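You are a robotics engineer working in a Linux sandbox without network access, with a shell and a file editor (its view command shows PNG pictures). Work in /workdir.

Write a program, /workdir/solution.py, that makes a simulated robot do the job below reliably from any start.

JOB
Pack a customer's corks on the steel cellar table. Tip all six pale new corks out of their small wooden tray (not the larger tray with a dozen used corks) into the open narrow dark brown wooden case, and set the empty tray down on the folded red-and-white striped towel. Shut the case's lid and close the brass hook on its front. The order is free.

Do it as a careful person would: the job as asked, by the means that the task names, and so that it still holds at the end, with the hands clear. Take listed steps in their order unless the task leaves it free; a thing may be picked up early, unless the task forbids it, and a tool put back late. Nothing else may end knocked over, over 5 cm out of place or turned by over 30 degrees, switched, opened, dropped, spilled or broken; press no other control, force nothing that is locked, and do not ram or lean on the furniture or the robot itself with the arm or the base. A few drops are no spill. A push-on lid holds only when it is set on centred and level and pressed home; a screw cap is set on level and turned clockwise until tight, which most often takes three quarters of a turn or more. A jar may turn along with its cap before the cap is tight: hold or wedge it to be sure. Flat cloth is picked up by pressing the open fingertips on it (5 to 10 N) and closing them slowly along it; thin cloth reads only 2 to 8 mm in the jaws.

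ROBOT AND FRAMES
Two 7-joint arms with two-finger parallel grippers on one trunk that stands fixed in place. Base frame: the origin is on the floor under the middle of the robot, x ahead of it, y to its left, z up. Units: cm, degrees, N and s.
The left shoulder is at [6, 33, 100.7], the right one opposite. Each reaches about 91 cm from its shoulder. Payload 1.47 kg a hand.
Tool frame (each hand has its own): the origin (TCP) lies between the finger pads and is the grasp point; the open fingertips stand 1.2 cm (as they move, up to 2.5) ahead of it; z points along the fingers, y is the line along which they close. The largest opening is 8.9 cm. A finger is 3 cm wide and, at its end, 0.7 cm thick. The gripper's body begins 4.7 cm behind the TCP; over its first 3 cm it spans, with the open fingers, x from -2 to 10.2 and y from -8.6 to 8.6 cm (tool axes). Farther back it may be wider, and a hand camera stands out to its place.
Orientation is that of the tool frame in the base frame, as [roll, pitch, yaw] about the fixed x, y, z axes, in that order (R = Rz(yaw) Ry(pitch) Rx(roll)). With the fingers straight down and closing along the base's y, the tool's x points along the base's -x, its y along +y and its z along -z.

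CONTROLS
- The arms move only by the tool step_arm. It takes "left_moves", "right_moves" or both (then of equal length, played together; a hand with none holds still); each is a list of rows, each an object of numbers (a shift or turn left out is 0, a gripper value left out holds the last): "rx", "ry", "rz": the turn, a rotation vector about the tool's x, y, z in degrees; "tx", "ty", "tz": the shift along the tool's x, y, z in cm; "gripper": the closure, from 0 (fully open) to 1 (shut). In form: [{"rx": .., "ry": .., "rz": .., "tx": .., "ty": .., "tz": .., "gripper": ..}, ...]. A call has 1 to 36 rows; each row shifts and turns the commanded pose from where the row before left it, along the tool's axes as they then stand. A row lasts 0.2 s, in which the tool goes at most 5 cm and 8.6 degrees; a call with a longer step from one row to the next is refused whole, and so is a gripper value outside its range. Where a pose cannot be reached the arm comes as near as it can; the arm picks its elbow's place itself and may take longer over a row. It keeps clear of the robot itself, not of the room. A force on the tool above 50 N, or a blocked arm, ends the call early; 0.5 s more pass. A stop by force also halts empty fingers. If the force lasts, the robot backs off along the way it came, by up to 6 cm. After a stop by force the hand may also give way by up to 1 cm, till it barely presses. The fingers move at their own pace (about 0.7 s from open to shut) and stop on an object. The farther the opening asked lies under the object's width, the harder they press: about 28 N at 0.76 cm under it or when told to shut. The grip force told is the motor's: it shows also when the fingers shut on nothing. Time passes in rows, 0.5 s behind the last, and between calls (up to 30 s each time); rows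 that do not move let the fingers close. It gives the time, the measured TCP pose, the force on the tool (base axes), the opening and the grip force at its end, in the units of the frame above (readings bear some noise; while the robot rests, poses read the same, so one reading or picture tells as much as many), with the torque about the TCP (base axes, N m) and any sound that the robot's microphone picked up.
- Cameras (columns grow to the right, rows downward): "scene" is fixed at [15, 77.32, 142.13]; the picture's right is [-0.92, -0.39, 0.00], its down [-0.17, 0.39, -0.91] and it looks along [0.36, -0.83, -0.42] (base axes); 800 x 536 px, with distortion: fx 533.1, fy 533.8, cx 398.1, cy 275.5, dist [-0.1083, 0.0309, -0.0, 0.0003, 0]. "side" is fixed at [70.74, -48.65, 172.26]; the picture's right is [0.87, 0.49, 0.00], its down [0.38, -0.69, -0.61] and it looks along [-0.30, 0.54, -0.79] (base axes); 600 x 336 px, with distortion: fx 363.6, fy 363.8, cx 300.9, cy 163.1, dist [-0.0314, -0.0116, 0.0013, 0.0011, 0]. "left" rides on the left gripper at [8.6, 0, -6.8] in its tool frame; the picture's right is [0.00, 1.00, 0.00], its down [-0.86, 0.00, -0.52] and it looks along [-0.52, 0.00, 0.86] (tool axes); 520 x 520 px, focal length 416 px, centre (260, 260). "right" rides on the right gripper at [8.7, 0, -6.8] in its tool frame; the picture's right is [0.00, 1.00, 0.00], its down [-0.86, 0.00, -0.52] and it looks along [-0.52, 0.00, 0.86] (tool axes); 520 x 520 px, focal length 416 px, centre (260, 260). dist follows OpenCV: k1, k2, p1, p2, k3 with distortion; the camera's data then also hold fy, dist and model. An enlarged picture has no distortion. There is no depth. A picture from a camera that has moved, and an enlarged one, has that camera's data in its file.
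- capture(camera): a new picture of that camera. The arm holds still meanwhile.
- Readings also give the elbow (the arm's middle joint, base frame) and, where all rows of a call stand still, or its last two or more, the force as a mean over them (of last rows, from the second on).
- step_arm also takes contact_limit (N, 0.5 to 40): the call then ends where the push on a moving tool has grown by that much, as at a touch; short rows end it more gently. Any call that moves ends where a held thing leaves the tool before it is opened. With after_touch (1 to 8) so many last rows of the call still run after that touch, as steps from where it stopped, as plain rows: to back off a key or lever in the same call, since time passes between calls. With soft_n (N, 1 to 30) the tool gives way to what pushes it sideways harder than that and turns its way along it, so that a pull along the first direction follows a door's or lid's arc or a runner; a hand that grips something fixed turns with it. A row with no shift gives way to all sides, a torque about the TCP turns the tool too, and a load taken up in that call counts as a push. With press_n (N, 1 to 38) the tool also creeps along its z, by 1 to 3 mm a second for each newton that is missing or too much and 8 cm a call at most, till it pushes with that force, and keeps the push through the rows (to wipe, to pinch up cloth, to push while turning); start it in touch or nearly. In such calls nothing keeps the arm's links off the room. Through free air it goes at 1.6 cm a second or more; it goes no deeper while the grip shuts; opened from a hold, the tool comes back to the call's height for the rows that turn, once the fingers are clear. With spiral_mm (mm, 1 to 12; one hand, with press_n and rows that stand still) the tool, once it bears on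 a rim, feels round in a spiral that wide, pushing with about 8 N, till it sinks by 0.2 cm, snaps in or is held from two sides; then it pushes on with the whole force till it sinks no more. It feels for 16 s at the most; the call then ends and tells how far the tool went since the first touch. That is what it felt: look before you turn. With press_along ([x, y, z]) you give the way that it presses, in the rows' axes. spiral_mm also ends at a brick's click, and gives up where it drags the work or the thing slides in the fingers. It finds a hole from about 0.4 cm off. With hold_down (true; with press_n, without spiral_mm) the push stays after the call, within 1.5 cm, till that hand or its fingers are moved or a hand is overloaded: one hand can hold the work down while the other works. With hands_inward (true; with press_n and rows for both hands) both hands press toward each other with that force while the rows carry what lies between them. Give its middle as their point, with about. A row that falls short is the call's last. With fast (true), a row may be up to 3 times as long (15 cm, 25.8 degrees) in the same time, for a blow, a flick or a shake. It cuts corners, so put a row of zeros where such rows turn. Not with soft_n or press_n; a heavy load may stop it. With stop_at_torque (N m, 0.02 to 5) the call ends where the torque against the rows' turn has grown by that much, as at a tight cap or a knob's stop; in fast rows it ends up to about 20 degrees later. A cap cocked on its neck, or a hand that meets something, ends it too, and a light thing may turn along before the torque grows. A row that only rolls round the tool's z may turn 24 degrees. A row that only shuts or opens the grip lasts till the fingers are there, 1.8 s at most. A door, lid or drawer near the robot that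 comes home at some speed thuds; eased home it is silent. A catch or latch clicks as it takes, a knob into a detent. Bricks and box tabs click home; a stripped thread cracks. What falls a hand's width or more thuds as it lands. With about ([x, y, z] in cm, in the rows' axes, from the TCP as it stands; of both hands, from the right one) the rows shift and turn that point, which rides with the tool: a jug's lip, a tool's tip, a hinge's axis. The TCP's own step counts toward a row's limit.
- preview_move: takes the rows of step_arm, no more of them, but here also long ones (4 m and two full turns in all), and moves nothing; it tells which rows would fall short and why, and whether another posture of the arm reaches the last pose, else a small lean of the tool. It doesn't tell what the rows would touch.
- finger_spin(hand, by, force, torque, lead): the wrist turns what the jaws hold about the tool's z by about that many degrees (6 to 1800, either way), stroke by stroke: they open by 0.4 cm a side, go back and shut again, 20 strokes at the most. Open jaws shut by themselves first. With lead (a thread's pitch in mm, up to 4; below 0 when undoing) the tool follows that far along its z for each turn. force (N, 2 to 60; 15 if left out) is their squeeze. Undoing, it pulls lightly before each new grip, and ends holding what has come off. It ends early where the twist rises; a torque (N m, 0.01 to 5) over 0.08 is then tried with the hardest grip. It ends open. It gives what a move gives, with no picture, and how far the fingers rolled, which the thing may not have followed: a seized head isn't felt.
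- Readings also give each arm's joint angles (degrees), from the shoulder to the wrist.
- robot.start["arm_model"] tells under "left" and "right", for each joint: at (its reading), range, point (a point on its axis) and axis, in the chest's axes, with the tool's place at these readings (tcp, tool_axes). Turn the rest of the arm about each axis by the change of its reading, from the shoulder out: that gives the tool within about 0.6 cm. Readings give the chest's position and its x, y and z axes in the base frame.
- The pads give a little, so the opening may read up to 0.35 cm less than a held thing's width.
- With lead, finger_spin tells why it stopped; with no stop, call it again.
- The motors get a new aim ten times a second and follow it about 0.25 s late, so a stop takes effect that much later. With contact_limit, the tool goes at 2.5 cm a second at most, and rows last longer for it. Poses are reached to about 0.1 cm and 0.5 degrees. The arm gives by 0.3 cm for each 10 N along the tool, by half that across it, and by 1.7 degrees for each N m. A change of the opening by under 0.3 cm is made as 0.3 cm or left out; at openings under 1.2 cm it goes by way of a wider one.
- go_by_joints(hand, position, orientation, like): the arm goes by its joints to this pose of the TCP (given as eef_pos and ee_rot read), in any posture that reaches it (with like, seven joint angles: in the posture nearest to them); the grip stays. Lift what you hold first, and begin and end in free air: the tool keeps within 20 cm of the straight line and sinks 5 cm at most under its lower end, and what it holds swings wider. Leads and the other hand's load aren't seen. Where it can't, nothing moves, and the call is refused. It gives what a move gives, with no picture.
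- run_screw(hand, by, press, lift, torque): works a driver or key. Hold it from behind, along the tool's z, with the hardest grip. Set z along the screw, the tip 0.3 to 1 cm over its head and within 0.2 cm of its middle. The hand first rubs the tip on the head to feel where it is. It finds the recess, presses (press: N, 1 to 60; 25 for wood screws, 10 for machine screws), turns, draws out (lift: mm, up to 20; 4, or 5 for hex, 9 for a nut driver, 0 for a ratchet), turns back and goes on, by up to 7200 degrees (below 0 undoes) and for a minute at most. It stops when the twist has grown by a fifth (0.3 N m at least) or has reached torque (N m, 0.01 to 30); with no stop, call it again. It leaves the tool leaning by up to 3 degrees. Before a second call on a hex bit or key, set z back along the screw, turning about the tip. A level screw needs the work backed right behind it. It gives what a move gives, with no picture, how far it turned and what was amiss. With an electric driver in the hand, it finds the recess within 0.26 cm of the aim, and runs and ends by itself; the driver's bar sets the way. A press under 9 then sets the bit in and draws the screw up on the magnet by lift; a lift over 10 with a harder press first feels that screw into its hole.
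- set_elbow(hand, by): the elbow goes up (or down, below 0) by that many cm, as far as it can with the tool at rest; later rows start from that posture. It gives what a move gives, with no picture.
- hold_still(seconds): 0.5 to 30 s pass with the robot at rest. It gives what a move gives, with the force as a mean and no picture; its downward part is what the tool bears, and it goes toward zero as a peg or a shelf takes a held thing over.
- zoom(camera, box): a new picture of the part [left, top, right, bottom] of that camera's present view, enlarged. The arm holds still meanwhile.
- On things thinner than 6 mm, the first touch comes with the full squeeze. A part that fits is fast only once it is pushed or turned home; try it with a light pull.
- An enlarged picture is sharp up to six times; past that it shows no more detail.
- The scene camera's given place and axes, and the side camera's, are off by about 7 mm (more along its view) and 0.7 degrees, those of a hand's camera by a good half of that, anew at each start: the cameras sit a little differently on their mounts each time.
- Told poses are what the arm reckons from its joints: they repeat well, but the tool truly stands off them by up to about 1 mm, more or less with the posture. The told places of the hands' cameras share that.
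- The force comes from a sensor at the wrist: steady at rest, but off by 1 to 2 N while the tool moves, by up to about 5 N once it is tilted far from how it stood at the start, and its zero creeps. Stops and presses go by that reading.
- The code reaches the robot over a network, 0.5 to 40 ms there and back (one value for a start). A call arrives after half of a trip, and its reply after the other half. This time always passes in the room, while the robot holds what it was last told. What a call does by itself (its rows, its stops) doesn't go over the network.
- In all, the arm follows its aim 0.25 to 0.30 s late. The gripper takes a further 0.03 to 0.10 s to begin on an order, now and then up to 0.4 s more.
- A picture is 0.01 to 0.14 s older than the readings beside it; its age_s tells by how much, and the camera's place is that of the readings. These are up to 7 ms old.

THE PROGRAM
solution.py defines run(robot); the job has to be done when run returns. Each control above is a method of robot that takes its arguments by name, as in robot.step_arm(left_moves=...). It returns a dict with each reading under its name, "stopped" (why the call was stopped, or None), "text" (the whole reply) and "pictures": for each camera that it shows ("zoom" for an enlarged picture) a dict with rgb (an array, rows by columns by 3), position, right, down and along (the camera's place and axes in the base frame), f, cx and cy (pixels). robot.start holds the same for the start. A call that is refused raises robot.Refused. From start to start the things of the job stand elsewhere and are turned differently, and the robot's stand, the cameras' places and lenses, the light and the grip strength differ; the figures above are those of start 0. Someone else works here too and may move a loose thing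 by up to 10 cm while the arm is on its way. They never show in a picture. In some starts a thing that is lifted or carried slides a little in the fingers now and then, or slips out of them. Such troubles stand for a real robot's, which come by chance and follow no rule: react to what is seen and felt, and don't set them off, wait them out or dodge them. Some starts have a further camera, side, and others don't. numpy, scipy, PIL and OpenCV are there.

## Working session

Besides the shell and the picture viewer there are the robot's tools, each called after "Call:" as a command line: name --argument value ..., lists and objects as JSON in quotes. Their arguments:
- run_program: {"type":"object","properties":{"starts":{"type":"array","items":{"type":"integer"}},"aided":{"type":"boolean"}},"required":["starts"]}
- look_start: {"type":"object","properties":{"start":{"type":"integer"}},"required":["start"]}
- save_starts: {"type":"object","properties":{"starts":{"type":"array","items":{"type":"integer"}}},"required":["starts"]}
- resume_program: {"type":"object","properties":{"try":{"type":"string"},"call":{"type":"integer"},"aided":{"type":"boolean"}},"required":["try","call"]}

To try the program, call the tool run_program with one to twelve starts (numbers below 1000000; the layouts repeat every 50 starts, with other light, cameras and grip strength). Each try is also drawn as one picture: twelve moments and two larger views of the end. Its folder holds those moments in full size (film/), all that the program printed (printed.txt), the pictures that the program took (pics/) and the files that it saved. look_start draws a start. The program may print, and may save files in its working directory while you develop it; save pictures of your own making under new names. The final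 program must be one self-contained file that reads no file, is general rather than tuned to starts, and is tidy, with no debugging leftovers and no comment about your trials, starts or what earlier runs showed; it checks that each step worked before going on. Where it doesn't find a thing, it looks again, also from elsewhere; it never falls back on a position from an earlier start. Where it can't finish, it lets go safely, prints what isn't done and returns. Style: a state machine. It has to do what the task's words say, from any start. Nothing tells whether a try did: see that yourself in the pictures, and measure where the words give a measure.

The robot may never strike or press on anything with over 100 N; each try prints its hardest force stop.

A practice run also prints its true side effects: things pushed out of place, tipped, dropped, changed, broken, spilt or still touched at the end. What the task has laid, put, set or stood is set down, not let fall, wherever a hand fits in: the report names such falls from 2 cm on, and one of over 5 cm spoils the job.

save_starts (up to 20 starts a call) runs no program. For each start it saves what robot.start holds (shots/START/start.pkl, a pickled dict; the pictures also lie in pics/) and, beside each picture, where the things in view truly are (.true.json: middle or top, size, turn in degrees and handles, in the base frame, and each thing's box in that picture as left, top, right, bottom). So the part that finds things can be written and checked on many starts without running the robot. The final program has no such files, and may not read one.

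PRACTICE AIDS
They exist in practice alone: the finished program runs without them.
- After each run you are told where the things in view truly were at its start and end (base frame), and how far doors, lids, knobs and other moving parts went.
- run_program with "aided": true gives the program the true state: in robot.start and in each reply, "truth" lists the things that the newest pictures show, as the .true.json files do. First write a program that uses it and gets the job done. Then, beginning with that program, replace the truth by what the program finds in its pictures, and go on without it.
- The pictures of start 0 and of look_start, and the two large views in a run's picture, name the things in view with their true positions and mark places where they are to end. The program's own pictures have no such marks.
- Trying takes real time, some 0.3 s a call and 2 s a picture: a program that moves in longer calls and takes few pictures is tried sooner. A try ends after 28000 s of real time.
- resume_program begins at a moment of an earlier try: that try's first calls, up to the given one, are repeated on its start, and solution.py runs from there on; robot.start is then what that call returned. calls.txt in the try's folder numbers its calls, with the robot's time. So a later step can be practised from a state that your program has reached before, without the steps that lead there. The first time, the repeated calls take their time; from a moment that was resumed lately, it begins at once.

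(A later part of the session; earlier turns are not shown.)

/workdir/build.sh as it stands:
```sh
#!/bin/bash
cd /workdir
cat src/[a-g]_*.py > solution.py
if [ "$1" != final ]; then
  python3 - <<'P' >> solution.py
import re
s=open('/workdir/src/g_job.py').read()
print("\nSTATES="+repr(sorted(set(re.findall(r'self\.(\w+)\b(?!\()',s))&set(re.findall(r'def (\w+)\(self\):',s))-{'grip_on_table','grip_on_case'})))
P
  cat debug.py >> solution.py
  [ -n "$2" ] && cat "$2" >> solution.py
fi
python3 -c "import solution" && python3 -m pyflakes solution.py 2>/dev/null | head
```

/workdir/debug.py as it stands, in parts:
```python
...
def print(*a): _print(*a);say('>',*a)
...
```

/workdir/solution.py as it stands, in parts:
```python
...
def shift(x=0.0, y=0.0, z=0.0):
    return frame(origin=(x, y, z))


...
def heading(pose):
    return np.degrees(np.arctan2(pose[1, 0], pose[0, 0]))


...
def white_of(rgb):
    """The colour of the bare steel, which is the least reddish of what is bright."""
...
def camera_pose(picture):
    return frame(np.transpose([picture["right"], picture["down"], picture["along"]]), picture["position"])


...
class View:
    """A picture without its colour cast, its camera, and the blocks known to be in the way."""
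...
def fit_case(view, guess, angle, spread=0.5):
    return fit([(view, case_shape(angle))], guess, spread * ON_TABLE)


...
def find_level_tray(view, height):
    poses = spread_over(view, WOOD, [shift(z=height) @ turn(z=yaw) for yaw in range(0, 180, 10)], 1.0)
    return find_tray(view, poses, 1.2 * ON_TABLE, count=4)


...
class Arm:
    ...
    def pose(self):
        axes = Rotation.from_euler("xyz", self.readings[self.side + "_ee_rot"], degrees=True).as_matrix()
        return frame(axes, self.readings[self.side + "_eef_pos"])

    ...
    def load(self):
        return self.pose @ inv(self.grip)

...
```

Call:
run_program --starts '[7141,20332,51847,90813,3326,64409,11118,28135,77721,40400,5543,86628]'

```text
start 7141: the program ran to its end; ended at 156 s after 78 calls; force stops 0; side effects: none; picture: runs/031_start7141/film.png
truly, at the start (base frame, cm): cork tray middle [64.0, -30.6, 89.1], turned -180.0 degrees; presentation case middle [66.6, -8.3, 91.7], turned -76.0 degrees; new cork middle [68.5, -27.8, 90.8], turned 130.0 degrees; new cork middle [64.0, -27.8, 90.8], turned -177.0 degrees; new cork middle [59.5, -27.8, 90.8], turned -124.0 degrees; new cork middle [68.5, -33.4, 90.8], turned 165.0 degrees; new cork middle [64.0, -33.4, 90.8], turned -99.0 degrees; new cork middle [59.5, -33.4, 90.8], turned 35.0 degrees; folded tea towel middle [71.0, 19.1, 88.8], turned -69.0 degrees; sommelier case lid middle [74.4, -6.3, 100.9], turned to 105.0 degrees (shut 0.0, open 105.0); sommelier case hook middle [59.9, -8.3, 92.6], turned to 70.0 degrees (shut 0.0, open 70.0)
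truly, at the end (base frame, cm): cork tray middle [70.9, 19.4, 90.8], turned -76.0 degrees; presentation case middle [66.6, -8.3, 91.7], turned -75.0 degrees; new cork middle [61.6, -0.9, 89.8], turned 27.0 degrees; new cork middle [67.7, -10.0, 89.9], turned -85.0 degrees; new cork middle [67.9, -16.5, 89.8], turned -1.0 degrees; new cork middle [65.5, -0.5, 89.8], turned -15.0 degrees; new cork middle [68.1, -3.7, 89.8], turned 104.0 degrees; new cork middle [69.2, -12.3, 89.8], turned 100.0 degrees; folded tea towel middle [71.0, 19.1, 88.8], turned -69.0 degrees; sommelier case lid middle [66.6, -8.4, 96.3], turned to -0.0 degrees (shut 0.0, open 105.0); sommelier case hook middle [60.2, -9.5, 94.1], turned to 0.0 degrees (shut 0.0, open 70.0); used cork middle [90.5, 9.4, 90.8], turned -22.0 degrees; measuring jug middle [60.5, -49.5, 95.2], turned -90.0 degrees
truly, parts that move: sommelier case lid turns from 0 (shut) to 105 (open) degrees: 105 at the start, -0 to 105 on the way, -0 at the end; sommelier case hook turns from 0 (shut) to 70 (open) degrees: 70 at the start, -0 to 70 on the way, 0 at the end; cork mill front roller turns from 0 (shut) to 360 (open) degrees: 0 at the start, 0 to 0 on the way, 0 at the end; cork mill drawer slides from 0 (shut) to 120 (open) mm: 0 at the start, 0 to 0 on the way, 0 at the end; cork mill crank turns from 0 (shut) to 360 (open) degrees: 0 at the start, 0 to 0 on the way, 0 at the end; cork mill rear roller turns from 0 (shut) to 360 (open) degrees: 0 at the start, 0 to 0 on the way, 0 at the end
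Done: tip the corks into the case
Done: set the tray down on the towel
Done: shut the lid
Done: close the hook

start 20332: the program ran to its end; ended at 155 s after 82 calls; force stops 0; side effects: none; picture: runs/031_start20332/film.png
truly, at the start (base frame, cm): cork tray middle [46.2, -29.6, 89.1], turned -173.0 degrees; presentation case middle [58.1, -7.0, 91.7], turned -90.0 degrees; new cork middle [50.3, -26.3, 90.8], turned 137.0 degrees; new cork middle [45.8, -26.8, 90.8], turned -170.0 degrees; new cork middle [41.4, -27.4, 90.8], turned -117.0 degrees; new cork middle [51.0, -31.8, 90.8], turned 172.0 degrees; new cork middle [46.6, -32.4, 90.8], turned -91.0 degrees; new cork middle [42.1, -32.9, 90.8], turned 42.0 degrees; folded tea towel middle [45.1, 17.1, 88.8], turned -1.0 degrees; sommelier case lid middle [66.1, -7.1, 100.9], turned to 105.0 degrees (shut 0.0, open 105.0); sommelier case hook middle [51.6, -5.4, 92.6], turned to 70.0 degrees (shut 0.0, open 70.0)
truly, at the end (base frame, cm): cork tray middle [44.8, 17.2, 90.8], turned -90.0 degrees; presentation case middle [58.2, -7.5, 91.7], turned -89.0 degrees; new cork middle [60.5, -1.7, 90.9], turned -4.0 degrees; new cork middle [60.0, -11.5, 89.8], turned -79.0 degrees; new cork middle [58.3, -5.5, 89.9], turned 92.0 degrees; new cork middle [57.7, -2.4, 90.9], turned -44.0 degrees; new cork middle [60.1, -7.9, 89.8], turned -92.0 degrees; new cork middle [58.9, -16.4, 89.8], turned -139.0 degrees; folded tea towel middle [45.1, 17.1, 88.8], turned -1.0 degrees; sommelier case lid middle [58.1, -7.5, 96.3], turned to -0.0 degrees (shut 0.0, open 105.0); sommelier case hook middle [51.6, -7.1, 94.1], turned to 0.0 degrees (shut 0.0, open 70.0)
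truly, parts that move: sommelier case lid turns from 0 (shut) to 105 (open) degrees: 105 at the start, -0 to 105 on the way, -0 at the end; sommelier case hook turns from 0 (shut) to 70 (open) degrees: 70 at the start, -0 to 70 on the way, 0 at the end; cork mill front roller turns from 0 (shut) to 360 (open) degrees: 0 at the start, 0 to 0 on the way, 0 at the end; cork mill drawer slides from 0 (shut) to 120 (open) mm: 0 at the start, 0 to 0 on the way, 0 at the end; cork mill rear roller turns from 0 (shut) to 360 (open) degrees: 0 at the start, 0 to 0 on the way, 0 at the end
Only 5 corks can be told apart in the case; the table is searched for others.
Done: tip the corks into the case
Done: set the tray down on the towel
Done: shut the lid
Done: close the hook

start 51847: the program ran to its end; ended at 145 s after 76 calls; force stops 0; side effects: none; picture: runs/031_start51847/film.png
truly, at the start (base frame, cm): cork tray middle [56.4, -29.0, 89.1], turned 180.0 degrees; presentation case middle [56.4, -7.0, 91.7], turned -90.0 degrees; new cork middle [60.9, -26.2, 90.8], turned 130.0 degrees; new cork middle [56.4, -26.2, 90.8], turned -177.0 degrees; new cork middle [51.9, -26.2, 90.8], turned -124.0 degrees; new cork middle [60.9, -31.8, 90.8], turned 165.0 degrees; new cork middle [56.4, -31.8, 90.8], turned -99.0 degrees; new cork middle [51.9, -31.8, 90.8], turned 35.0 degrees; folded tea towel middle [59.3, 16.8, 88.8], turned -93.0 degrees; sommelier case lid middle [64.4, -7.1, 100.9], turned to 105.0 degrees (shut 0.0, open 105.0); sommelier case hook middle [49.9, -5.4, 92.6], turned to 70.0 degrees (shut 0.0, open 70.0)
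truly, at the end (base frame, cm): cork tray middle [58.7, 16.8, 90.8], turned -90.0 degrees; presentation case middle [56.4, -7.1, 91.7], turned -90.0 degrees; new cork middle [58.5, -0.4, 90.4], turned -144.0 degrees; new cork middle [56.1, 2.2, 89.8], turned 164.0 degrees; new cork middle [55.0, -6.4, 89.8], turned -134.0 degrees; new cork middle [58.4, -3.2, 89.9], turned -85.0 degrees; new cork middle [58.4, -9.5, 89.8], turned -86.0 degrees; new cork middle [57.3, -12.0, 89.8], turned -86.0 degrees; folded tea towel middle [59.3, 16.8, 88.8], turned -93.0 degrees; sommelier case lid middle [56.3, -7.2, 96.3], turned to -0.0 degrees (shut 0.0, open 105.0); sommelier case hook middle [49.9, -6.7, 94.1], turned to 0.0 degrees (shut 0.0, open 70.0); used cork middle [82.9, 11.0, 90.8], turned -22.0 degrees
truly, parts that move: sommelier case lid turns from 0 (shut) to 105 (open) degrees: 105 at the start, -0 to 105 on the way, -0 at the end; sommelier case hook turns from 0 (shut) to 70 (open) degrees: 70 at the start, -0 to 70 on the way, 0 at the end; cork mill drawer slides from 0 (shut) to 120 (open) mm: 0 at the start, 0 to 0 on the way, 0 at the end; cork mill front roller turns from 0 (shut) to 360 (open) degrees: 0 at the start, 0 to 0 on the way, 0 at the end
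Done: tip the corks into the case
Done: set the tray down on the towel
Done: shut the lid
Done: close the hook

start 90813: the program ran to its end; ended at 162 s after 82 calls; force stops 0; side effects: none; picture: runs/031_start90813/film.png
truly, at the start (base frame, cm): cork tray middle [61.4, -23.1, 89.1], turned -4.0 degrees; presentation case middle [70.3, -2.0, 91.7], turned -90.0 degrees; new cork middle [56.7, -25.6, 90.8], turned -54.0 degrees; new cork middle [61.2, -25.9, 90.8], turned -1.0 degrees; new cork middle [65.7, -26.2, 90.8], turned 52.0 degrees; new cork middle [57.1, -20.0, 90.8], turned -19.0 degrees; new cork middle [61.6, -20.3, 90.8], turned 78.0 degrees; new cork middle [66.1, -20.6, 90.8], turned -149.0 degrees; folded tea towel middle [70.3, 20.0, 88.8], turned 90.0 degrees; sommelier case lid middle [78.3, -2.0, 100.9], turned to 105.0 degrees (shut 0.0, open 105.0); sommelier case hook middle [63.8, -0.3, 92.6], turned to 70.0 degrees (shut 0.0, open 70.0)
truly, at the end (base frame, cm): cork tray middle [69.9, 20.6, 90.8], turned 90.0 degrees; presentation case middle [70.3, -2.5, 91.7], turned -88.0 degrees; new cork middle [71.3, -6.0, 90.8], turned 110.0 degrees; new cork middle [71.9, -3.3, 89.8], turned 90.0 degrees; new cork middle [71.9, 2.0, 89.8], turned -60.0 degrees; new cork middle [74.0, -6.9, 89.8], turned -179.0 degrees; new cork middle [67.2, -6.1, 89.8], turned -6.0 degrees; new cork middle [73.9, 0.2, 90.9], turned 56.0 degrees; folded tea towel middle [70.3, 20.0, 88.8], turned 90.0 degrees; sommelier case lid middle [70.2, -2.6, 96.3], turned to -0.0 degrees (shut 0.0, open 105.0); sommelier case hook middle [63.8, -2.2, 94.1], turned to 0.0 degrees (shut 0.0, open 70.0)
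truly, parts that move: sommelier case lid turns from 0 (shut) to 105 (open) degrees: 105 at the start, -0 to 105 on the way, -0 at the end; sommelier case hook turns from 0 (shut) to 70 (open) degrees: 70 at the start, -0 to 70 on the way, 0 at the end; cork mill drawer slides from 0 (shut) to 120 (open) mm: 0 at the start, 0 to 0 on the way, 0 at the end; cork mill rear roller turns from 0 (shut) to 360 (open) degrees: 0 at the start, 0 to 0 on the way, 0 at the end
Only 5 corks can be told apart in the case; the table is searched for others.
Done: tip the corks into the case
Done: set the tray down on the towel
Done: shut the lid
Done: close the hook

start 3326: the program ran to its end; ended at 145 s after 75 calls; force stops 0; side effects: none; picture: runs/031_start3326/film.png
truly, at the start (base frame, cm): cork tray middle [57.8, -23.5, 89.1], turned 0.0 degrees; presentation case middle [66.6, -2.0, 91.7], turned -90.0 degrees; new cork middle [53.3, -26.3, 90.8], turned -50.0 degrees; new cork middle [57.8, -26.3, 90.8], turned 3.0 degrees; new cork middle [62.3, -26.3, 90.8], turned 56.0 degrees; new cork middle [53.3, -20.7, 90.8], turned -15.0 degrees; new cork middle [57.8, -20.7, 90.8], turned 81.0 degrees; new cork middle [62.3, -20.7, 90.8], turned -145.0 degrees; folded tea towel middle [66.6, 20.0, 88.8], turned 90.0 degrees; sommelier case lid middle [74.6, -2.0, 100.9], turned to 105.0 degrees (shut 0.0, open 105.0); sommelier case hook middle [60.1, -0.4, 92.6], turned to 70.0 degrees (shut 0.0, open 70.0)
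truly, at the end (base frame, cm): cork tray middle [66.3, 20.1, 90.8], turned 90.0 degrees; presentation case middle [66.6, -2.2, 91.7], turned -89.0 degrees; new cork middle [67.4, 0.2, 91.1], turned 81.0 degrees; new cork middle [67.7, -11.5, 89.8], turned 86.0 degrees; new cork middle [67.7, 2.2, 89.8], turned 92.0 degrees; new cork middle [63.6, -7.1, 89.8], turned 13.0 degrees; new cork middle [69.7, -1.2, 89.8], turned -169.0 degrees; new cork middle [70.0, 5.7, 89.9], turned 178.0 degrees; folded tea towel middle [66.6, 20.0, 88.8], turned 90.0 degrees; sommelier case lid middle [66.5, -2.2, 96.3], turned to -0.0 degrees (shut 0.0, open 105.0); sommelier case hook middle [60.0, -1.7, 94.1], turned to 0.0 degrees (shut 0.0, open 70.0); used cork middle [93.1, 16.0, 90.8], turned -22.0 degrees
truly, parts that move: sommelier case lid turns from 0 (shut) to 105 (open) degrees: 105 at the start, -0 to 105 on the way, -0 at the end; sommelier case hook turns from 0 (shut) to 70 (open) degrees: 70 at the start, -0 to 70 on the way, 0 at the end; cork mill drawer slides from 0 (shut) to 120 (open) mm: 0 at the start, 0 to 0 on the way, 0 at the end; cork mill front roller turns from 0 (shut) to 360 (open) degrees: 0 at the start, 0 to 0 on the way, 0 at the end; cork mill rear roller turns from 0 (shut) to 360 (open) degrees: 0 at the start, 0 to 0 on the way, 0 at the end; cork mill crank turns from 0 (shut) to 360 (open) degrees: 0 at the start, 0 to 0 on the way, 0 at the end
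Done: tip the corks into the case
Done: set the tray down on the towel
Done: shut the lid
Done: close the hook

start 64409: the program ran to its end; ended at 149 s after 76 calls; force stops 0; side effects: none; picture: runs/031_start64409/film.png
truly, at the start (base frame, cm): cork tray middle [63.9, -29.0, 89.1], turned 180.0 degrees; presentation case middle [63.9, -7.0, 91.7], turned -90.0 degrees; new cork middle [68.4, -26.2, 90.8], turned 130.0 degrees; new cork middle [63.9, -26.2, 90.8], turned -177.0 degrees; new cork middle [59.4, -26.2, 90.8], turned -124.0 degrees; new cork middle [68.4, -31.8, 90.8], turned 165.0 degrees; new cork middle [63.9, -31.8, 90.8], turned -99.0 degrees; new cork middle [59.4, -31.8, 90.8], turned 35.0 degrees; folded tea towel middle [61.4, 17.1, 88.8], turned 96.0 degrees; sommelier case lid middle [71.9, -7.1, 100.9], turned to 105.0 degrees (shut 0.0, open 105.0); sommelier case hook middle [57.4, -5.4, 92.6], turned to 70.0 degrees (shut 0.0, open 70.0)
truly, at the end (base frame, cm): cork tray middle [61.4, 17.2, 90.8], turned -90.0 degrees; presentation case middle [63.9, -7.2, 91.7], turned -89.0 degrees; new cork middle [65.9, -5.2, 89.9], turned -76.0 degrees; new cork middle [60.2, -1.4, 89.9], turned -179.0 degrees; new cork middle [64.2, 2.4, 91.2], turned 78.0 degrees; new cork middle [66.3, -2.0, 89.8], turned -82.0 degrees; new cork middle [66.3, -7.6, 89.8], turned 104.0 degrees; new cork middle [65.7, -10.5, 89.8], turned 87.0 degrees; folded tea towel middle [61.4, 17.1, 88.8], turned 96.0 degrees; sommelier case lid middle [63.8, -7.3, 96.3], turned to -0.0 degrees (shut 0.0, open 105.0); sommelier case hook middle [57.3, -6.8, 94.1], turned to 0.0 degrees (shut 0.0, open 70.0)
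truly, parts that move: sommelier case lid turns from 0 (shut) to 105 (open) degrees: 105 at the start, -0 to 105 on the way, -0 at the end; sommelier case hook turns from 0 (shut) to 70 (open) degrees: 70 at the start, -0 to 70 on the way, 0 at the end; cork mill front roller turns from 0 (shut) to 360 (open) degrees: 0 at the start, 0 to 0 on the way, 0 at the end; cork mill drawer slides from 0 (shut) to 120 (open) mm: 0 at the start, 0 to 0 on the way, 0 at the end; cork mill rear roller turns from 0 (shut) to 360 (open) degrees: 0 at the start, 0 to 0 on the way, 0 at the end; cork mill crank turns from 0 (shut) to 360 (open) degrees: 0 at the start, 0 to 0 on the way, 0 at the end
Done: tip the corks into the case
Done: set the tray down on the towel
Done: shut the lid
Done: close the hook

start 11118: the program ran to its end; ended at 146 s after 76 calls; force stops 0; side effects: none; picture: runs/031_start11118/film.png
truly, at the start (base frame, cm): cork tray middle [46.5, -24.0, 89.1], turned -180.0 degrees; presentation case middle [46.5, -2.0, 91.7], turned -90.0 degrees; new cork middle [51.0, -21.2, 90.8], turned 130.0 degrees; new cork middle [46.5, -21.2, 90.8], turned -177.0 degrees; new cork middle [42.0, -21.2, 90.8], turned -124.0 degrees; new cork middle [51.0, -26.8, 90.8], turned 165.0 degrees; new cork middle [46.5, -26.8, 90.8], turned -99.0 degrees; new cork middle [42.0, -26.8, 90.8], turned 35.0 degrees; folded tea towel middle [48.1, 22.3, 88.8], turned -3.0 degrees; sommelier case lid middle [54.5, -2.0, 100.9], turned to 105.0 degrees (shut 0.0, open 105.0); sommelier case hook middle [40.0, -0.4, 92.6], turned to 70.0 degrees (shut 0.0, open 70.0); measuring jug middle [43.0, -42.9, 95.2], turned -90.0 degrees
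truly, at the end (base frame, cm): cork tray middle [47.4, 21.9, 90.8], turned -90.0 degrees; presentation case middle [46.5, -2.1, 91.7], turned -90.0 degrees; new cork middle [47.3, 7.6, 89.8], turned -60.0 degrees; new cork middle [49.7, -8.8, 89.8], turned -172.0 degrees; new cork middle [46.2, -11.6, 89.8], turned 6.0 degrees; new cork middle [46.8, -2.1, 89.8], turned 88.0 degrees; new cork middle [44.6, 2.8, 89.8], turned 178.0 degrees; new cork middle [44.2, -7.5, 89.9], turned -110.0 degrees; folded tea towel middle [48.1, 22.3, 88.8], turned -3.0 degrees; sommelier case lid middle [46.5, -2.1, 96.3], turned to -0.0 degrees (shut 0.0, open 105.0); sommelier case hook middle [40.0, -1.6, 94.1], turned to 0.0 degrees (shut 0.0, open 70.0); used cork middle [73.0, 16.0, 90.8], turned -22.0 degrees
truly, parts that move: sommelier case lid turns from 0 (shut) to 105 (open) degrees: 105 at the start, -0 to 105 on the way, -0 at the end; sommelier case hook turns from 0 (shut) to 70 (open) degrees: 70 at the start, -0 to 70 on the way, 0 at the end; cork mill front roller turns from 0 (shut) to 360 (open) degrees: 0 at the start, 0 to 0 on the way, 0 at the end; cork mill drawer slides from 0 (shut) to 120 (open) mm: 0 at the start, 0 to 0 on the way, 0 at the end
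Done: tip the corks into the case
Done: set the tray down on the towel
Done: shut the lid
Done: close the hook

start 28135: the program ran to its end; ended at 154 s after 83 calls; force stops 0; side effects: none; picture: runs/031_start28135/film.png
truly, at the start (base frame, cm): cork tray middle [47.7, -31.1, 89.1], turned 88.0 degrees; presentation case middle [65.7, -2.0, 91.7], turned -90.0 degrees; new cork middle [50.4, -35.7, 90.8], turned 38.0 degrees; new cork middle [50.5, -31.2, 90.8], turned 91.0 degrees; new cork middle [50.6, -26.7, 90.8], turned 144.0 degrees; new cork middle [44.8, -35.5, 90.8], turned 73.0 degrees; new cork middle [44.9, -31.0, 90.8], turned 170.0 degrees; new cork middle [45.0, -26.5, 90.8], turned -57.0 degrees; folded tea towel middle [61.9, 21.7, 88.8], turned -84.0 degrees; sommelier case lid middle [73.7, -2.1, 100.9], turned to 105.0 degrees (shut 0.0, open 105.0); sommelier case hook middle [59.2, -0.4, 92.6], turned to 70.0 degrees (shut 0.0, open 70.0)
truly, at the end (base frame, cm): cork tray middle [61.2, 21.5, 90.8], turned 90.0 degrees; presentation case middle [65.7, -2.4, 91.7], turned -89.0 degrees; new cork middle [66.1, -12.8, 89.8], turned -93.0 degrees; new cork middle [66.1, -3.6, 90.9], turned 175.0 degrees; new cork middle [67.4, 2.8, 89.8], turned -79.0 degrees; new cork middle [62.6, 1.5, 89.8], turned 166.0 degrees; new cork middle [65.8, -0.9, 89.8], turned -71.0 degrees; new cork middle [67.1, 6.9, 89.8], turned -147.0 degrees; folded tea towel middle [61.9, 21.7, 88.8], turned -84.0 degrees; sommelier case lid middle [65.7, -2.4, 96.3], turned to -0.0 degrees (shut 0.0, open 105.0); sommelier case hook middle [59.2, -2.0, 94.1], turned to 0.0 degrees (shut 0.0, open 70.0)
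truly, parts that move: sommelier case lid turns from 0 (shut) to 105 (open) degrees: 105 at the start, -0 to 105 on the way, -0 at the end; sommelier case hook turns from 0 (shut) to 70 (open) degrees: 70 at the start, -0 to 70 on the way, 0 at the end; cork mill drawer slides from 0 (shut) to 120 (open) mm: 0 at the start, 0 to 0 on the way, 0 at the end; cork mill front roller turns from 0 (shut) to 360 (open) degrees: 0 at the start, 0 to 0 on the way, 0 at the end; cork mill rear roller turns from 0 (shut) to 360 (open) degrees: 0 at the start, 0 to 0 on the way, 0 at the end; cork mill crank turns from 0 (shut) to 360 (open) degrees: 0 at the start, 0 to 0 on the way, 0 at the end
Done: tip the corks into the case
Done: set the tray down on the towel
Done: shut the lid
Done: close the hook

start 77721: the program ran to its end; ended at 148 s after 75 calls; force stops 0; side effects: none; picture: runs/031_start77721/film.png
truly, at the start (base frame, cm): cork tray middle [55.2, -29.8, 89.1], turned 11.0 degrees; presentation case middle [57.9, -7.0, 91.7], turned -90.0 degrees; new cork middle [51.3, -33.4, 90.8], turned -39.0 degrees; new cork middle [55.7, -32.6, 90.8], turned 13.0 degrees; new cork middle [60.1, -31.7, 90.8], turned 66.0 degrees; new cork middle [50.3, -27.9, 90.8], turned -4.0 degrees; new cork middle [54.7, -27.0, 90.8], turned 92.0 degrees; new cork middle [59.1, -26.2, 90.8], turned -135.0 degrees; folded tea towel middle [57.9, 15.0, 88.8], turned 90.0 degrees; sommelier case lid middle [65.9, -7.1, 100.9], turned to 105.0 degrees (shut 0.0, open 105.0); sommelier case hook middle [51.4, -5.4, 92.6], turned to 70.0 degrees (shut 0.0, open 70.0)
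truly, at the end (base frame, cm): cork tray middle [57.3, 15.7, 90.8], turned 90.0 degrees; presentation case middle [57.9, -7.5, 91.7], turned -89.0 degrees; new cork middle [56.9, -8.3, 89.8], turned 4.0 degrees; new cork middle [60.4, -12.4, 89.8], turned -83.0 degrees; new cork middle [58.1, -0.9, 89.8], turned 16.0 degrees; new cork middle [60.4, -8.7, 89.9], turned -88.0 degrees; new cork middle [54.8, -11.7, 89.8], turned -174.0 degrees; new cork middle [61.5, -5.3, 89.8], turned 1.0 degrees; folded tea towel middle [57.9, 15.0, 88.8], turned 90.0 degrees; sommelier case lid middle [57.9, -7.6, 96.3], turned to -0.0 degrees (shut 0.0, open 105.0); sommelier case hook middle [51.4, -7.1, 94.1], turned to 0.0 degrees (shut 0.0, open 70.0); used cork middle [84.4, 11.0, 90.8], turned -22.0 degrees
truly, parts that move: sommelier case lid turns from 0 (shut) to 105 (open) degrees: 105 at the start, -0 to 105 on the way, -0 at the end; sommelier case hook turns from 0 (shut) to 70 (open) degrees: 70 at the start, -0 to 70 on the way, 0 at the end; cork mill front roller turns from 0 (shut) to 360 (open) degrees: 0 at the start, 0 to 0 on the way, 0 at the end; cork mill drawer slides from 0 (shut) to 120 (open) mm: 0 at the start, 0 to 0 on the way, 0 at the end; cork mill rear roller turns from 0 (shut) to 360 (open) degrees: 0 at the start, 0 to 0 on the way, 0 at the end; cork mill crank turns from 0 (shut) to 360 (open) degrees: 0 at the start, 0 to 0 on the way, 0 at the end
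Done: tip the corks into the case
Done: set the tray down on the towel
Done: shut the lid
Done: close the hook

start 40400: the program ran to its end; ended at 159 s after 82 calls; force stops 0; side effects: none; picture: runs/031_start40400/film.png
truly, at the start (base frame, cm): cork tray middle [49.1, -19.2, 89.1], turned 6.0 degrees; presentation case middle [54.7, 3.0, 91.7], turned -90.0 degrees; new cork middle [44.9, -22.4, 90.8], turned -44.0 degrees; new cork middle [49.4, -22.0, 90.8], turned 9.0 degrees; new cork middle [53.9, -21.5, 90.8], turned 62.0 degrees; new cork middle [44.3, -16.9, 90.8], turned -9.0 degrees; new cork middle [48.8, -16.4, 90.8], turned 87.0 degrees; new cork middle [53.3, -15.9, 90.8], turned -140.0 degrees; folded tea towel middle [61.2, 27.4, 88.8], turned -89.0 degrees; sommelier case lid middle [62.7, 3.0, 100.9], turned to 105.0 degrees (shut 0.0, open 105.0); sommelier case hook middle [48.2, 4.6, 92.6], turned to 70.0 degrees (shut 0.0, open 70.0)
truly, at the end (base frame, cm): cork tray middle [61.1, 26.8, 90.8], turned 90.0 degrees; presentation case middle [54.7, 2.7, 91.7], turned -89.0 degrees; new cork middle [57.1, 0.1, 89.8], turned 90.0 degrees; new cork middle [57.2, 2.5, 89.8], turned 90.0 degrees; new cork middle [53.9, 8.0, 89.9], turned -49.0 degrees; new cork middle [53.8, 5.2, 91.3], turned -79.0 degrees; new cork middle [54.6, 12.6, 89.8], turned 109.0 degrees; new cork middle [57.5, 7.1, 90.9], turned 156.0 degrees; folded tea towel middle [61.2, 27.4, 88.8], turned -89.0 degrees; sommelier case lid middle [54.6, 2.7, 96.3], turned to -0.0 degrees (shut 0.0, open 105.0); sommelier case hook middle [48.1, 3.1, 94.1], turned to 0.0 degrees (shut 0.0, open 70.0); used cork middle [81.2, 21.0, 90.8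], turned -22.0 degrees
truly, parts that move: sommelier case lid turns from 0 (shut) to 105 (open) degrees: 105 at the start, -0 to 105 on the way, -0 at the end; sommelier case hook turns from 0 (shut) to 70 (open) degrees: 70 at the start, -0 to 70 on the way, 0 at the end; cork mill drawer slides from 0 (shut) to 120 (open) mm: 0 at the start, 0 to 0 on the way, 0 at the end; haze meter power switch turns from 0 (shut) to 70 (open) degrees: 0 at the start, 0 to 0 on the way, 0 at the end; cork mill rear roller turns from 0 (shut) to 360 (open) degrees: 0 at the start, 0 to 0 on the way, 0 at the end
Only 5 corks can be told apart in the case; the table is searched for others.
Done: tip the corks into the case
Done: set the tray down on the towel
Done: shut the lid
Done: close the hook

start 5543: the program ran to its end; ended at 274 s after 150 calls; force stops 0; side effects: none; picture: runs/031_start5543/film.png
truly, at the start (base frame, cm): cork tray middle [67.7, -23.9, 89.1], turned -85.0 degrees; presentation case middle [55.4, -2.0, 91.7], turned -90.0 degrees; new cork middle [64.5, -19.7, 90.8], turned -135.0 degrees; new cork middle [64.9, -24.2, 90.8], turned -82.0 degrees; new cork middle [65.3, -28.6, 90.8], turned -29.0 degrees; new cork middle [70.1, -19.2, 90.8], turned -100.0 degrees; new cork middle [70.5, -23.6, 90.8], turned -3.0 degrees; new cork middle [70.9, -28.1, 90.8], turned 130.0 degrees; folded tea towel middle [55.4, 20.0, 88.8], turned 90.0 degrees; sommelier case lid middle [63.4, -2.1, 100.9], turned to 105.0 degrees (shut 0.0, open 105.0); sommelier case hook middle [48.9, -0.4, 92.6], turned to 70.0 degrees (shut 0.0, open 70.0); measuring jug middle [51.9, -43.0, 95.2], turned -90.0 degrees
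truly, at the end (base frame, cm): cork tray middle [54.8, 22.6, 90.8], turned -89.0 degrees; presentation case middle [54.2, 0.9, 91.7], turned -88.0 degrees; new cork middle [52.6, 10.7, 89.8], turned -70.0 degrees; new cork middle [57.8, -0.2, 90.9], turned 37.0 degrees; new cork middle [56.5, -2.2, 92.9], turned -143.0 degrees; new cork middle [56.1, 6.6, 89.8], turned -72.0 degrees; new cork middle [56.2, 2.3, 89.8], turned 150.0 degrees; new cork middle [56.7, -3.7, 89.8], turned 89.0 degrees; folded tea towel middle [54.8, 21.7, 88.8], turned 91.0 degrees; sommelier case lid middle [54.1, 0.8, 96.3], turned to -0.0 degrees (shut 0.0, open 105.0); sommelier case hook middle [47.6, 1.2, 94.1], turned to 0.0 degrees (shut 0.0, open 70.0)
truly, parts that move: sommelier case lid turns from 0 (shut) to 105 (open) degrees: 105 at the start, -0 to 105 on the way, -0 at the end; sommelier case hook turns from 0 (shut) to 70 (open) degrees: 70 at the start, -0 to 70 on the way, 0 at the end; cork mill front roller turns from 0 (shut) to 360 (open) degrees: 0 at the start, 0 to 0 on the way, 0 at the end; cork mill drawer slides from 0 (shut) to 120 (open) mm: 0 at the start, 0 to 0 on the way, 0 at the end; cork mill crank turns from 0 (shut) to 360 (open) degrees: 0 at the start, 0 to 0 on the way, 0 at the end; cork mill rear roller turns from 0 (shut) to 360 (open) degrees: 0 at the start, 0 to 0 on the way, 0 at the end
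set_down: the tray does not stand on the towel
Only 5 corks can be told apart in the case; the table is searched for others.
Done: tip the corks into the case
Done: set the tray down on the towel
Done: shut the lid
Done: close the hook

start 86628: the program ran to its end; ended at 152 s after 75 calls; force stops 0; side effects: none; picture: runs/031_start86628/film.png
truly, at the start (base frame, cm): cork tray middle [59.0, -33.8, 89.1], turned -180.0 degrees; presentation case middle [50.8, -12.2, 91.7], turned -80.0 degrees; new cork middle [63.5, -31.0, 90.8], turned 130.0 degrees; new cork middle [59.0, -31.0, 90.8], turned -177.0 degrees; new cork middle [54.5, -31.0, 90.8], turned -124.0 degrees; new cork middle [63.5, -36.6, 90.8], turned 165.0 degrees; new cork middle [59.0, -36.6, 90.8], turned -99.0 degrees; new cork middle [54.5, -36.6, 90.8], turned 35.0 degrees; folded tea towel middle [63.0, 14.3, 88.8], turned 94.0 degrees; sommelier case lid middle [58.7, -10.9, 100.9], turned to 105.0 degrees (shut 0.0, open 105.0); sommelier case hook middle [44.1, -11.7, 92.6], turned to 70.0 degrees (shut 0.0, open 70.0)
truly, at the end (base frame, cm): cork tray middle [62.5, 14.7, 90.8], turned -80.0 degrees; presentation case middle [51.1, -12.6, 91.7], turned -79.0 degrees; new cork middle [48.1, -13.5, 89.8], turned -173.0 degrees; new cork middle [51.8, -5.9, 89.8], turned -54.0 degrees; new cork middle [54.9, -20.2, 89.8], turned 122.0 degrees; new cork middle [50.4, -3.3, 89.8], turned 114.0 degrees; new cork middle [52.9, -10.6, 89.9], turned 102.0 degrees; new cork middle [52.9, -14.2, 89.8], turned -32.0 degrees; folded tea towel middle [63.0, 14.3, 88.8], turned 94.0 degrees; sommelier case lid middle [51.1, -12.6, 96.3], turned to -0.0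 degrees (shut 0.0, open 105.0); sommelier case hook middle [44.6, -13.4, 94.1], turned to 0.0 degrees (shut 0.0, open 70.0); used cork middle [85.5, 6.2, 90.8], turned -22.0 degrees
truly, parts that move: sommelier case lid turns from 0 (shut) to 105 (open) degrees: 105 at the start, -0 to 105 on the way, -0 at the end; sommelier case hook turns from 0 (shut) to 70 (open) degrees: 70 at the start, -0 to 70 on the way, 0 at the end; cork mill drawer slides from 0 (shut) to 120 (open) mm: 0 at the start, 0 to 0 on the way, 0 at the end; cork mill front roller turns from 0 (shut) to 360 (open) degrees: 0 at the start, 0 to 0 on the way, 0 at the end; cork mill crank turns from 0 (shut) to 360 (open) degrees: 0 at the start, 0 to 0 on the way, 0 at the end; cork mill rear roller turns from 0 (shut) to 360 (open) degrees: 0 at the start, 0 to 0 on the way, 0 at the end
Done: tip the corks into the case
Done: set the tray down on the towel
Done: shut the lid
Done: close the hook
```

View /workdir/runs/031_start5543/film.png

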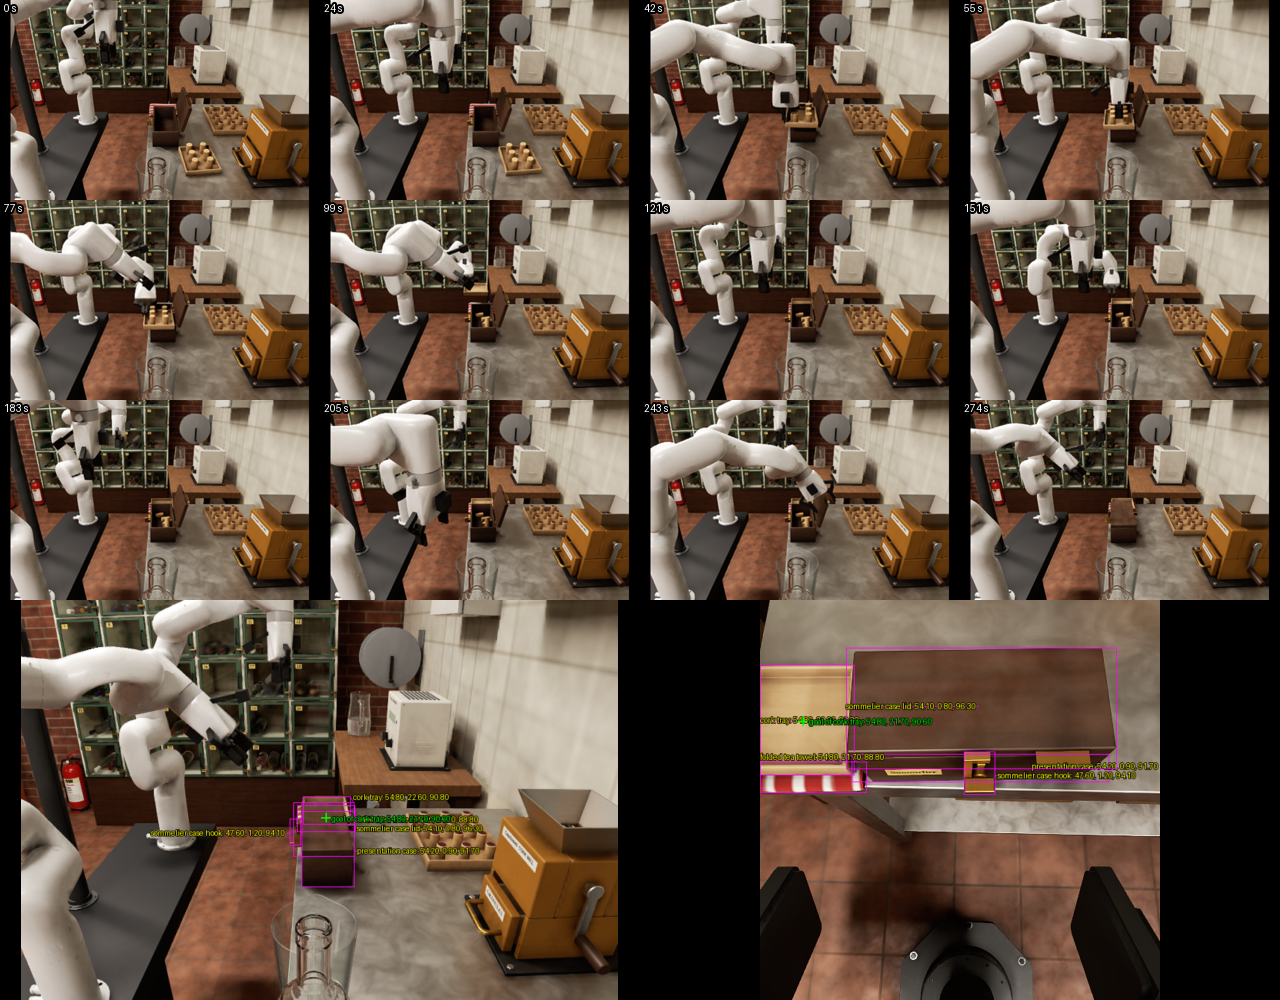

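```bash
cd /workdir && s=031_start5543; awk '{printf "%s:%s%s ", $1,$2,substr($4,1,1)}' runs/$s/calls.txt | cut -d' ' -f1-110; ls runs/$s/pics | grep png | tr '\n' ' ' | sed 's/.png//g; s/_left/l/g; s/_right/r/g'; echo; cat lg.py mont.py | head -40; ls runs/$s/film
```

```text
1:2.2s 2:3.9g 3:4.0c 4:5.3s 5:5.3c 6:8.3s 7:8.3c 8:9.7s 9:9.7c 10:11.1s 11:12.2s 12:12.2c 13:12.2c 14:24.1s 15:28.6s 16:28.6c 17:31.4s 18:31.4c 19:32.2s 20:34.4s 21:35.3s 22:35.3c 23:36.5s 24:42.0s 25:42.0c 26:43.2s 27:45.4s 28:46.4s 29:47.5s 30:51.6s 31:51.6c 32:54.7s 33:54.7c 34:55.5s 35:57.5s 36:58.4s 37:63.1s 38:63.1c 39:64.9s 40:64.9c 41:65.8s 42:67.7s 43:68.6s 44:69.5s 45:70.7s 46:76.6s 47:77.5s 48:77.5c 49:79.6s 50:79.6c 51:85.2s 52:88.6s 53:92.3s 54:95.0s 55:97.2s 56:98.9s 57:100.4s 58:100.4c 59:102.7s 60:105.0s 61:106.0s 62:107.3s 63:108.8s 64:108.8c 65:111.5s 66:117.1s 67:120.8s 68:120.8c 69:120.8c 70:134.3s 71:134.3c 72:136.2s 73:136.2c 74:137.0s 75:139.0s 76:139.9s 77:141.0s 78:143.1s 79:143.1c 80:146.3s 81:148.4s 82:149.4s 83:150.7s 84:152.0s 85:152.0c 86:159.7s 87:159.7c 88:167.7s 89:171.6s 90:171.6c 91:171.7c 92:176.1s 93:177.8s 94:177.8c 95:177.9c 96:180.6s 97:182.8s 98:182.8c 99:182.8c 100:188.4s 101:191.1s 102:191.1c 103:191.2c 104:193.9s 105:196.0s 106:196.0c 107:199.2s 108:199.2c 109:200.9s 110:202.6s
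000l 000r 000_scene 000_side 003r 006r 008l 010l 014r 015l 019r 022r 026l 031l 038r 041r 047l 049l 059l 061r 072l 079l 085r 086l 089l 091l 098l 105l 108r 112r 113l 116r 117l 121r 122l 125r 126l 130r 132r 135r 138r 141r 143r 146r 149r 152r 154r 158l 160l 163r 171r 173r 179r 
import pickle,cv2,numpy as np,sys
def load(run):
    d=pickle.load(open(f'/workdir/runs/{run}/log.pkl','rb'))
    for e in d['log']: e['pic']['rgb']=cv2.imdecode(e['pic']['jpg'],1)
    return d
def sheet(ims,cols,scale,out='/workdir/v/a.png'):
    o=[]
    for name,im in ims:
        im=cv2.resize(im[:,:,::-1],None,fx=scale,fy=scale,interpolation=cv2.INTER_AREA if scale<1 else cv2.INTER_CUBIC).copy()
        cv2.putText(im,name,(3,14),0,.45,(0,255,0),1);o.append(im)
    h=max(i.shape[0] for i in o);w=max(i.shape[1] for i in o)
    M=np.zeros(((len(o)+cols-1)//cols*h,cols*w,3),np.uint8)
    for k,i in enumerate(o): M[k//cols*h:k//cols*h+i.shape[0],k%cols*w:k%cols*w+i.shape[1]]=i
    cv2.imwrite(out,M)
if __name__=='__main__':
    ims=[]
    for a in sys.argv[3:]:
        run,tags=a.split(':');d=load(run)
        for i,e in enumerate(d['log']):
            if e['tag'] in tags.split(',') or str(i) in tags.split(','): ims.append((f"{run[-8:]} {i} {e['tag']} {e['cam'][0]}",e['pic']['rgb']))
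    sheet(ims,int(sys.argv[1]),float(sys.argv[2]))
import sys,cv2,numpy as np
def mont(files,cols,scale,out):
    ims=[cv2.imread(f) for f in files]
    ims=[cv2.resize(i,None,fx=scale,fy=scale,interpolation=cv2.INTER_AREA if scale<1 else cv2.INTER_CUBIC) for i in ims]
    h=max(i.shape[0] for i in ims);w=max(i.shape[1] for i in ims)
    rows=(len(ims)+cols-1)//cols
    M=np.zeros((rows*h,cols*w,3),np.uint8)
    for k,i in enumerate(ims):
        r,c=divmod(k,cols);M[r*h:r*h+i.shape[0],c*w:c*w+i.shape[1]]=i
        cv2.putText(M,files[k].replace('pics/','').replace('.png','')[-26:],(c*w+3,r*h+14),cv2.FONT_HERSHEY_SIMPLEX,0.45,(0,255,0),1)
    cv2.imwrite(out,M)
if __name__=='__main__':
    mont(sys.argv[4:],int(sys.argv[1]),float(sys.argv[2]),sys.argv[3])
00_0s.png
01_24s.png
02_42s.png
03_55s.png
04_77s.png
05_99s.png
06_121s.png
07_151s.png
08_183s.png
09_205s.png
10_243s.png
11_274s.png
```

```bash
cd /workdir && ./build.sh final && cat > t34.py <<'E'
import json,glob,sys,cv2
from solution import *
run=sys.argv[1]
def pic(f):
    d=json.load(open(f[:-4]+'.json'));d['rgb']=cv2.imread(f)[:,:,::-1].copy();return d
case=shift(55.4,-2,88)
for f in sorted(glob.glob(f'runs/{run}/pics/*.png'))[8:22]:
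    p=pic(f)
    v=View(p,camera_pose(p),white_of(p['rgb']))
    m=fit_case(v,case,105,1.5)
    t=find_level_tray(v,88)
    print(f[-13:],'case',m.pose[:2,3].round(1),round(heading(m.pose)),round(m.quality,2),round(m.seen,2),'tray',None if t.pose is None else (t.pose[:2,3].round(1),round(heading(t.pose)),round(t.quality,2)))
E
cat runs/031_start5543/pics/026_left.json | head -c 600; echo; python3 t34.py 031_start5543; cd runs/031_start5543; python3 ../../mont.py 3 0.7 ../../v/a.png pics/014_right.png pics/015_left.png pics/022_right.png pics/026_left.png pics/031_left.png pics/038_right.png; cp film/02_42s.png ../../v/b.png
```

```text
{"position": [32.67, 10.68, 126.77], "right": [-0.0042, 1.0, 0.0012], "down": [0.8555, 0.003, 0.5178], "along": [0.5178, 0.0032, -0.8555], "f": 415.7, "cx": 260.0, "cy": 260.0, "age_s": 0.096}
014_right.png case [55.4 -2.2] 0 0.58 0.72 tray (array([ 67.6, -24.3]), 5, np.float64(0.63))
/015_left.png case [55.6 -2. ] 1 0.68 0.65 tray None
019_right.png case [55.4 -2. ] 0 0.0 0 tray (array([ 67.1, -23.8]), 5, np.float64(0.59))
022_right.png case [55.4 -2. ] 0 0.0 0 tray (array([ 68.3, -24.8]), 95, np.float64(0.68))
/026_left.png case [55.6 -1.9] 0 0.69 0.8 tray None
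/031_left.png case [54.3  1.5] 1 0.43 0.97 tray (array([ 60.4, -12.2]), 90, np.float64(0.46))
038_right.png case [54.4 -0.5] 1 0.44 0.66 tray (array([52.8, -6.9]), 1, np.float64(0.47))
041_right.png case [54.  -0.4] 0 0.4 0.47 tray None
/047_left.png case [54.1  1.4] 2 0.47 0.57 tray None
/049_left.png case [52.4 -2.5] -2 0.33 0.34 tray None
/059_left.png case [51.8 -3. ] 1 0.38 0.26 tray None
061_right.png case [53.9  1.8] 1 0.57 0.88 tray (array([44.8,  2.4]), 3, np.float64(0.41))
/072_left.png case [54.   1.1] 2 0.55 0.4 tray None
/079_left.png case [54.1  1.4] 1 0.6 0.82 tray (array([54.6, 22.6]), 1, np.float64(0.67))
```

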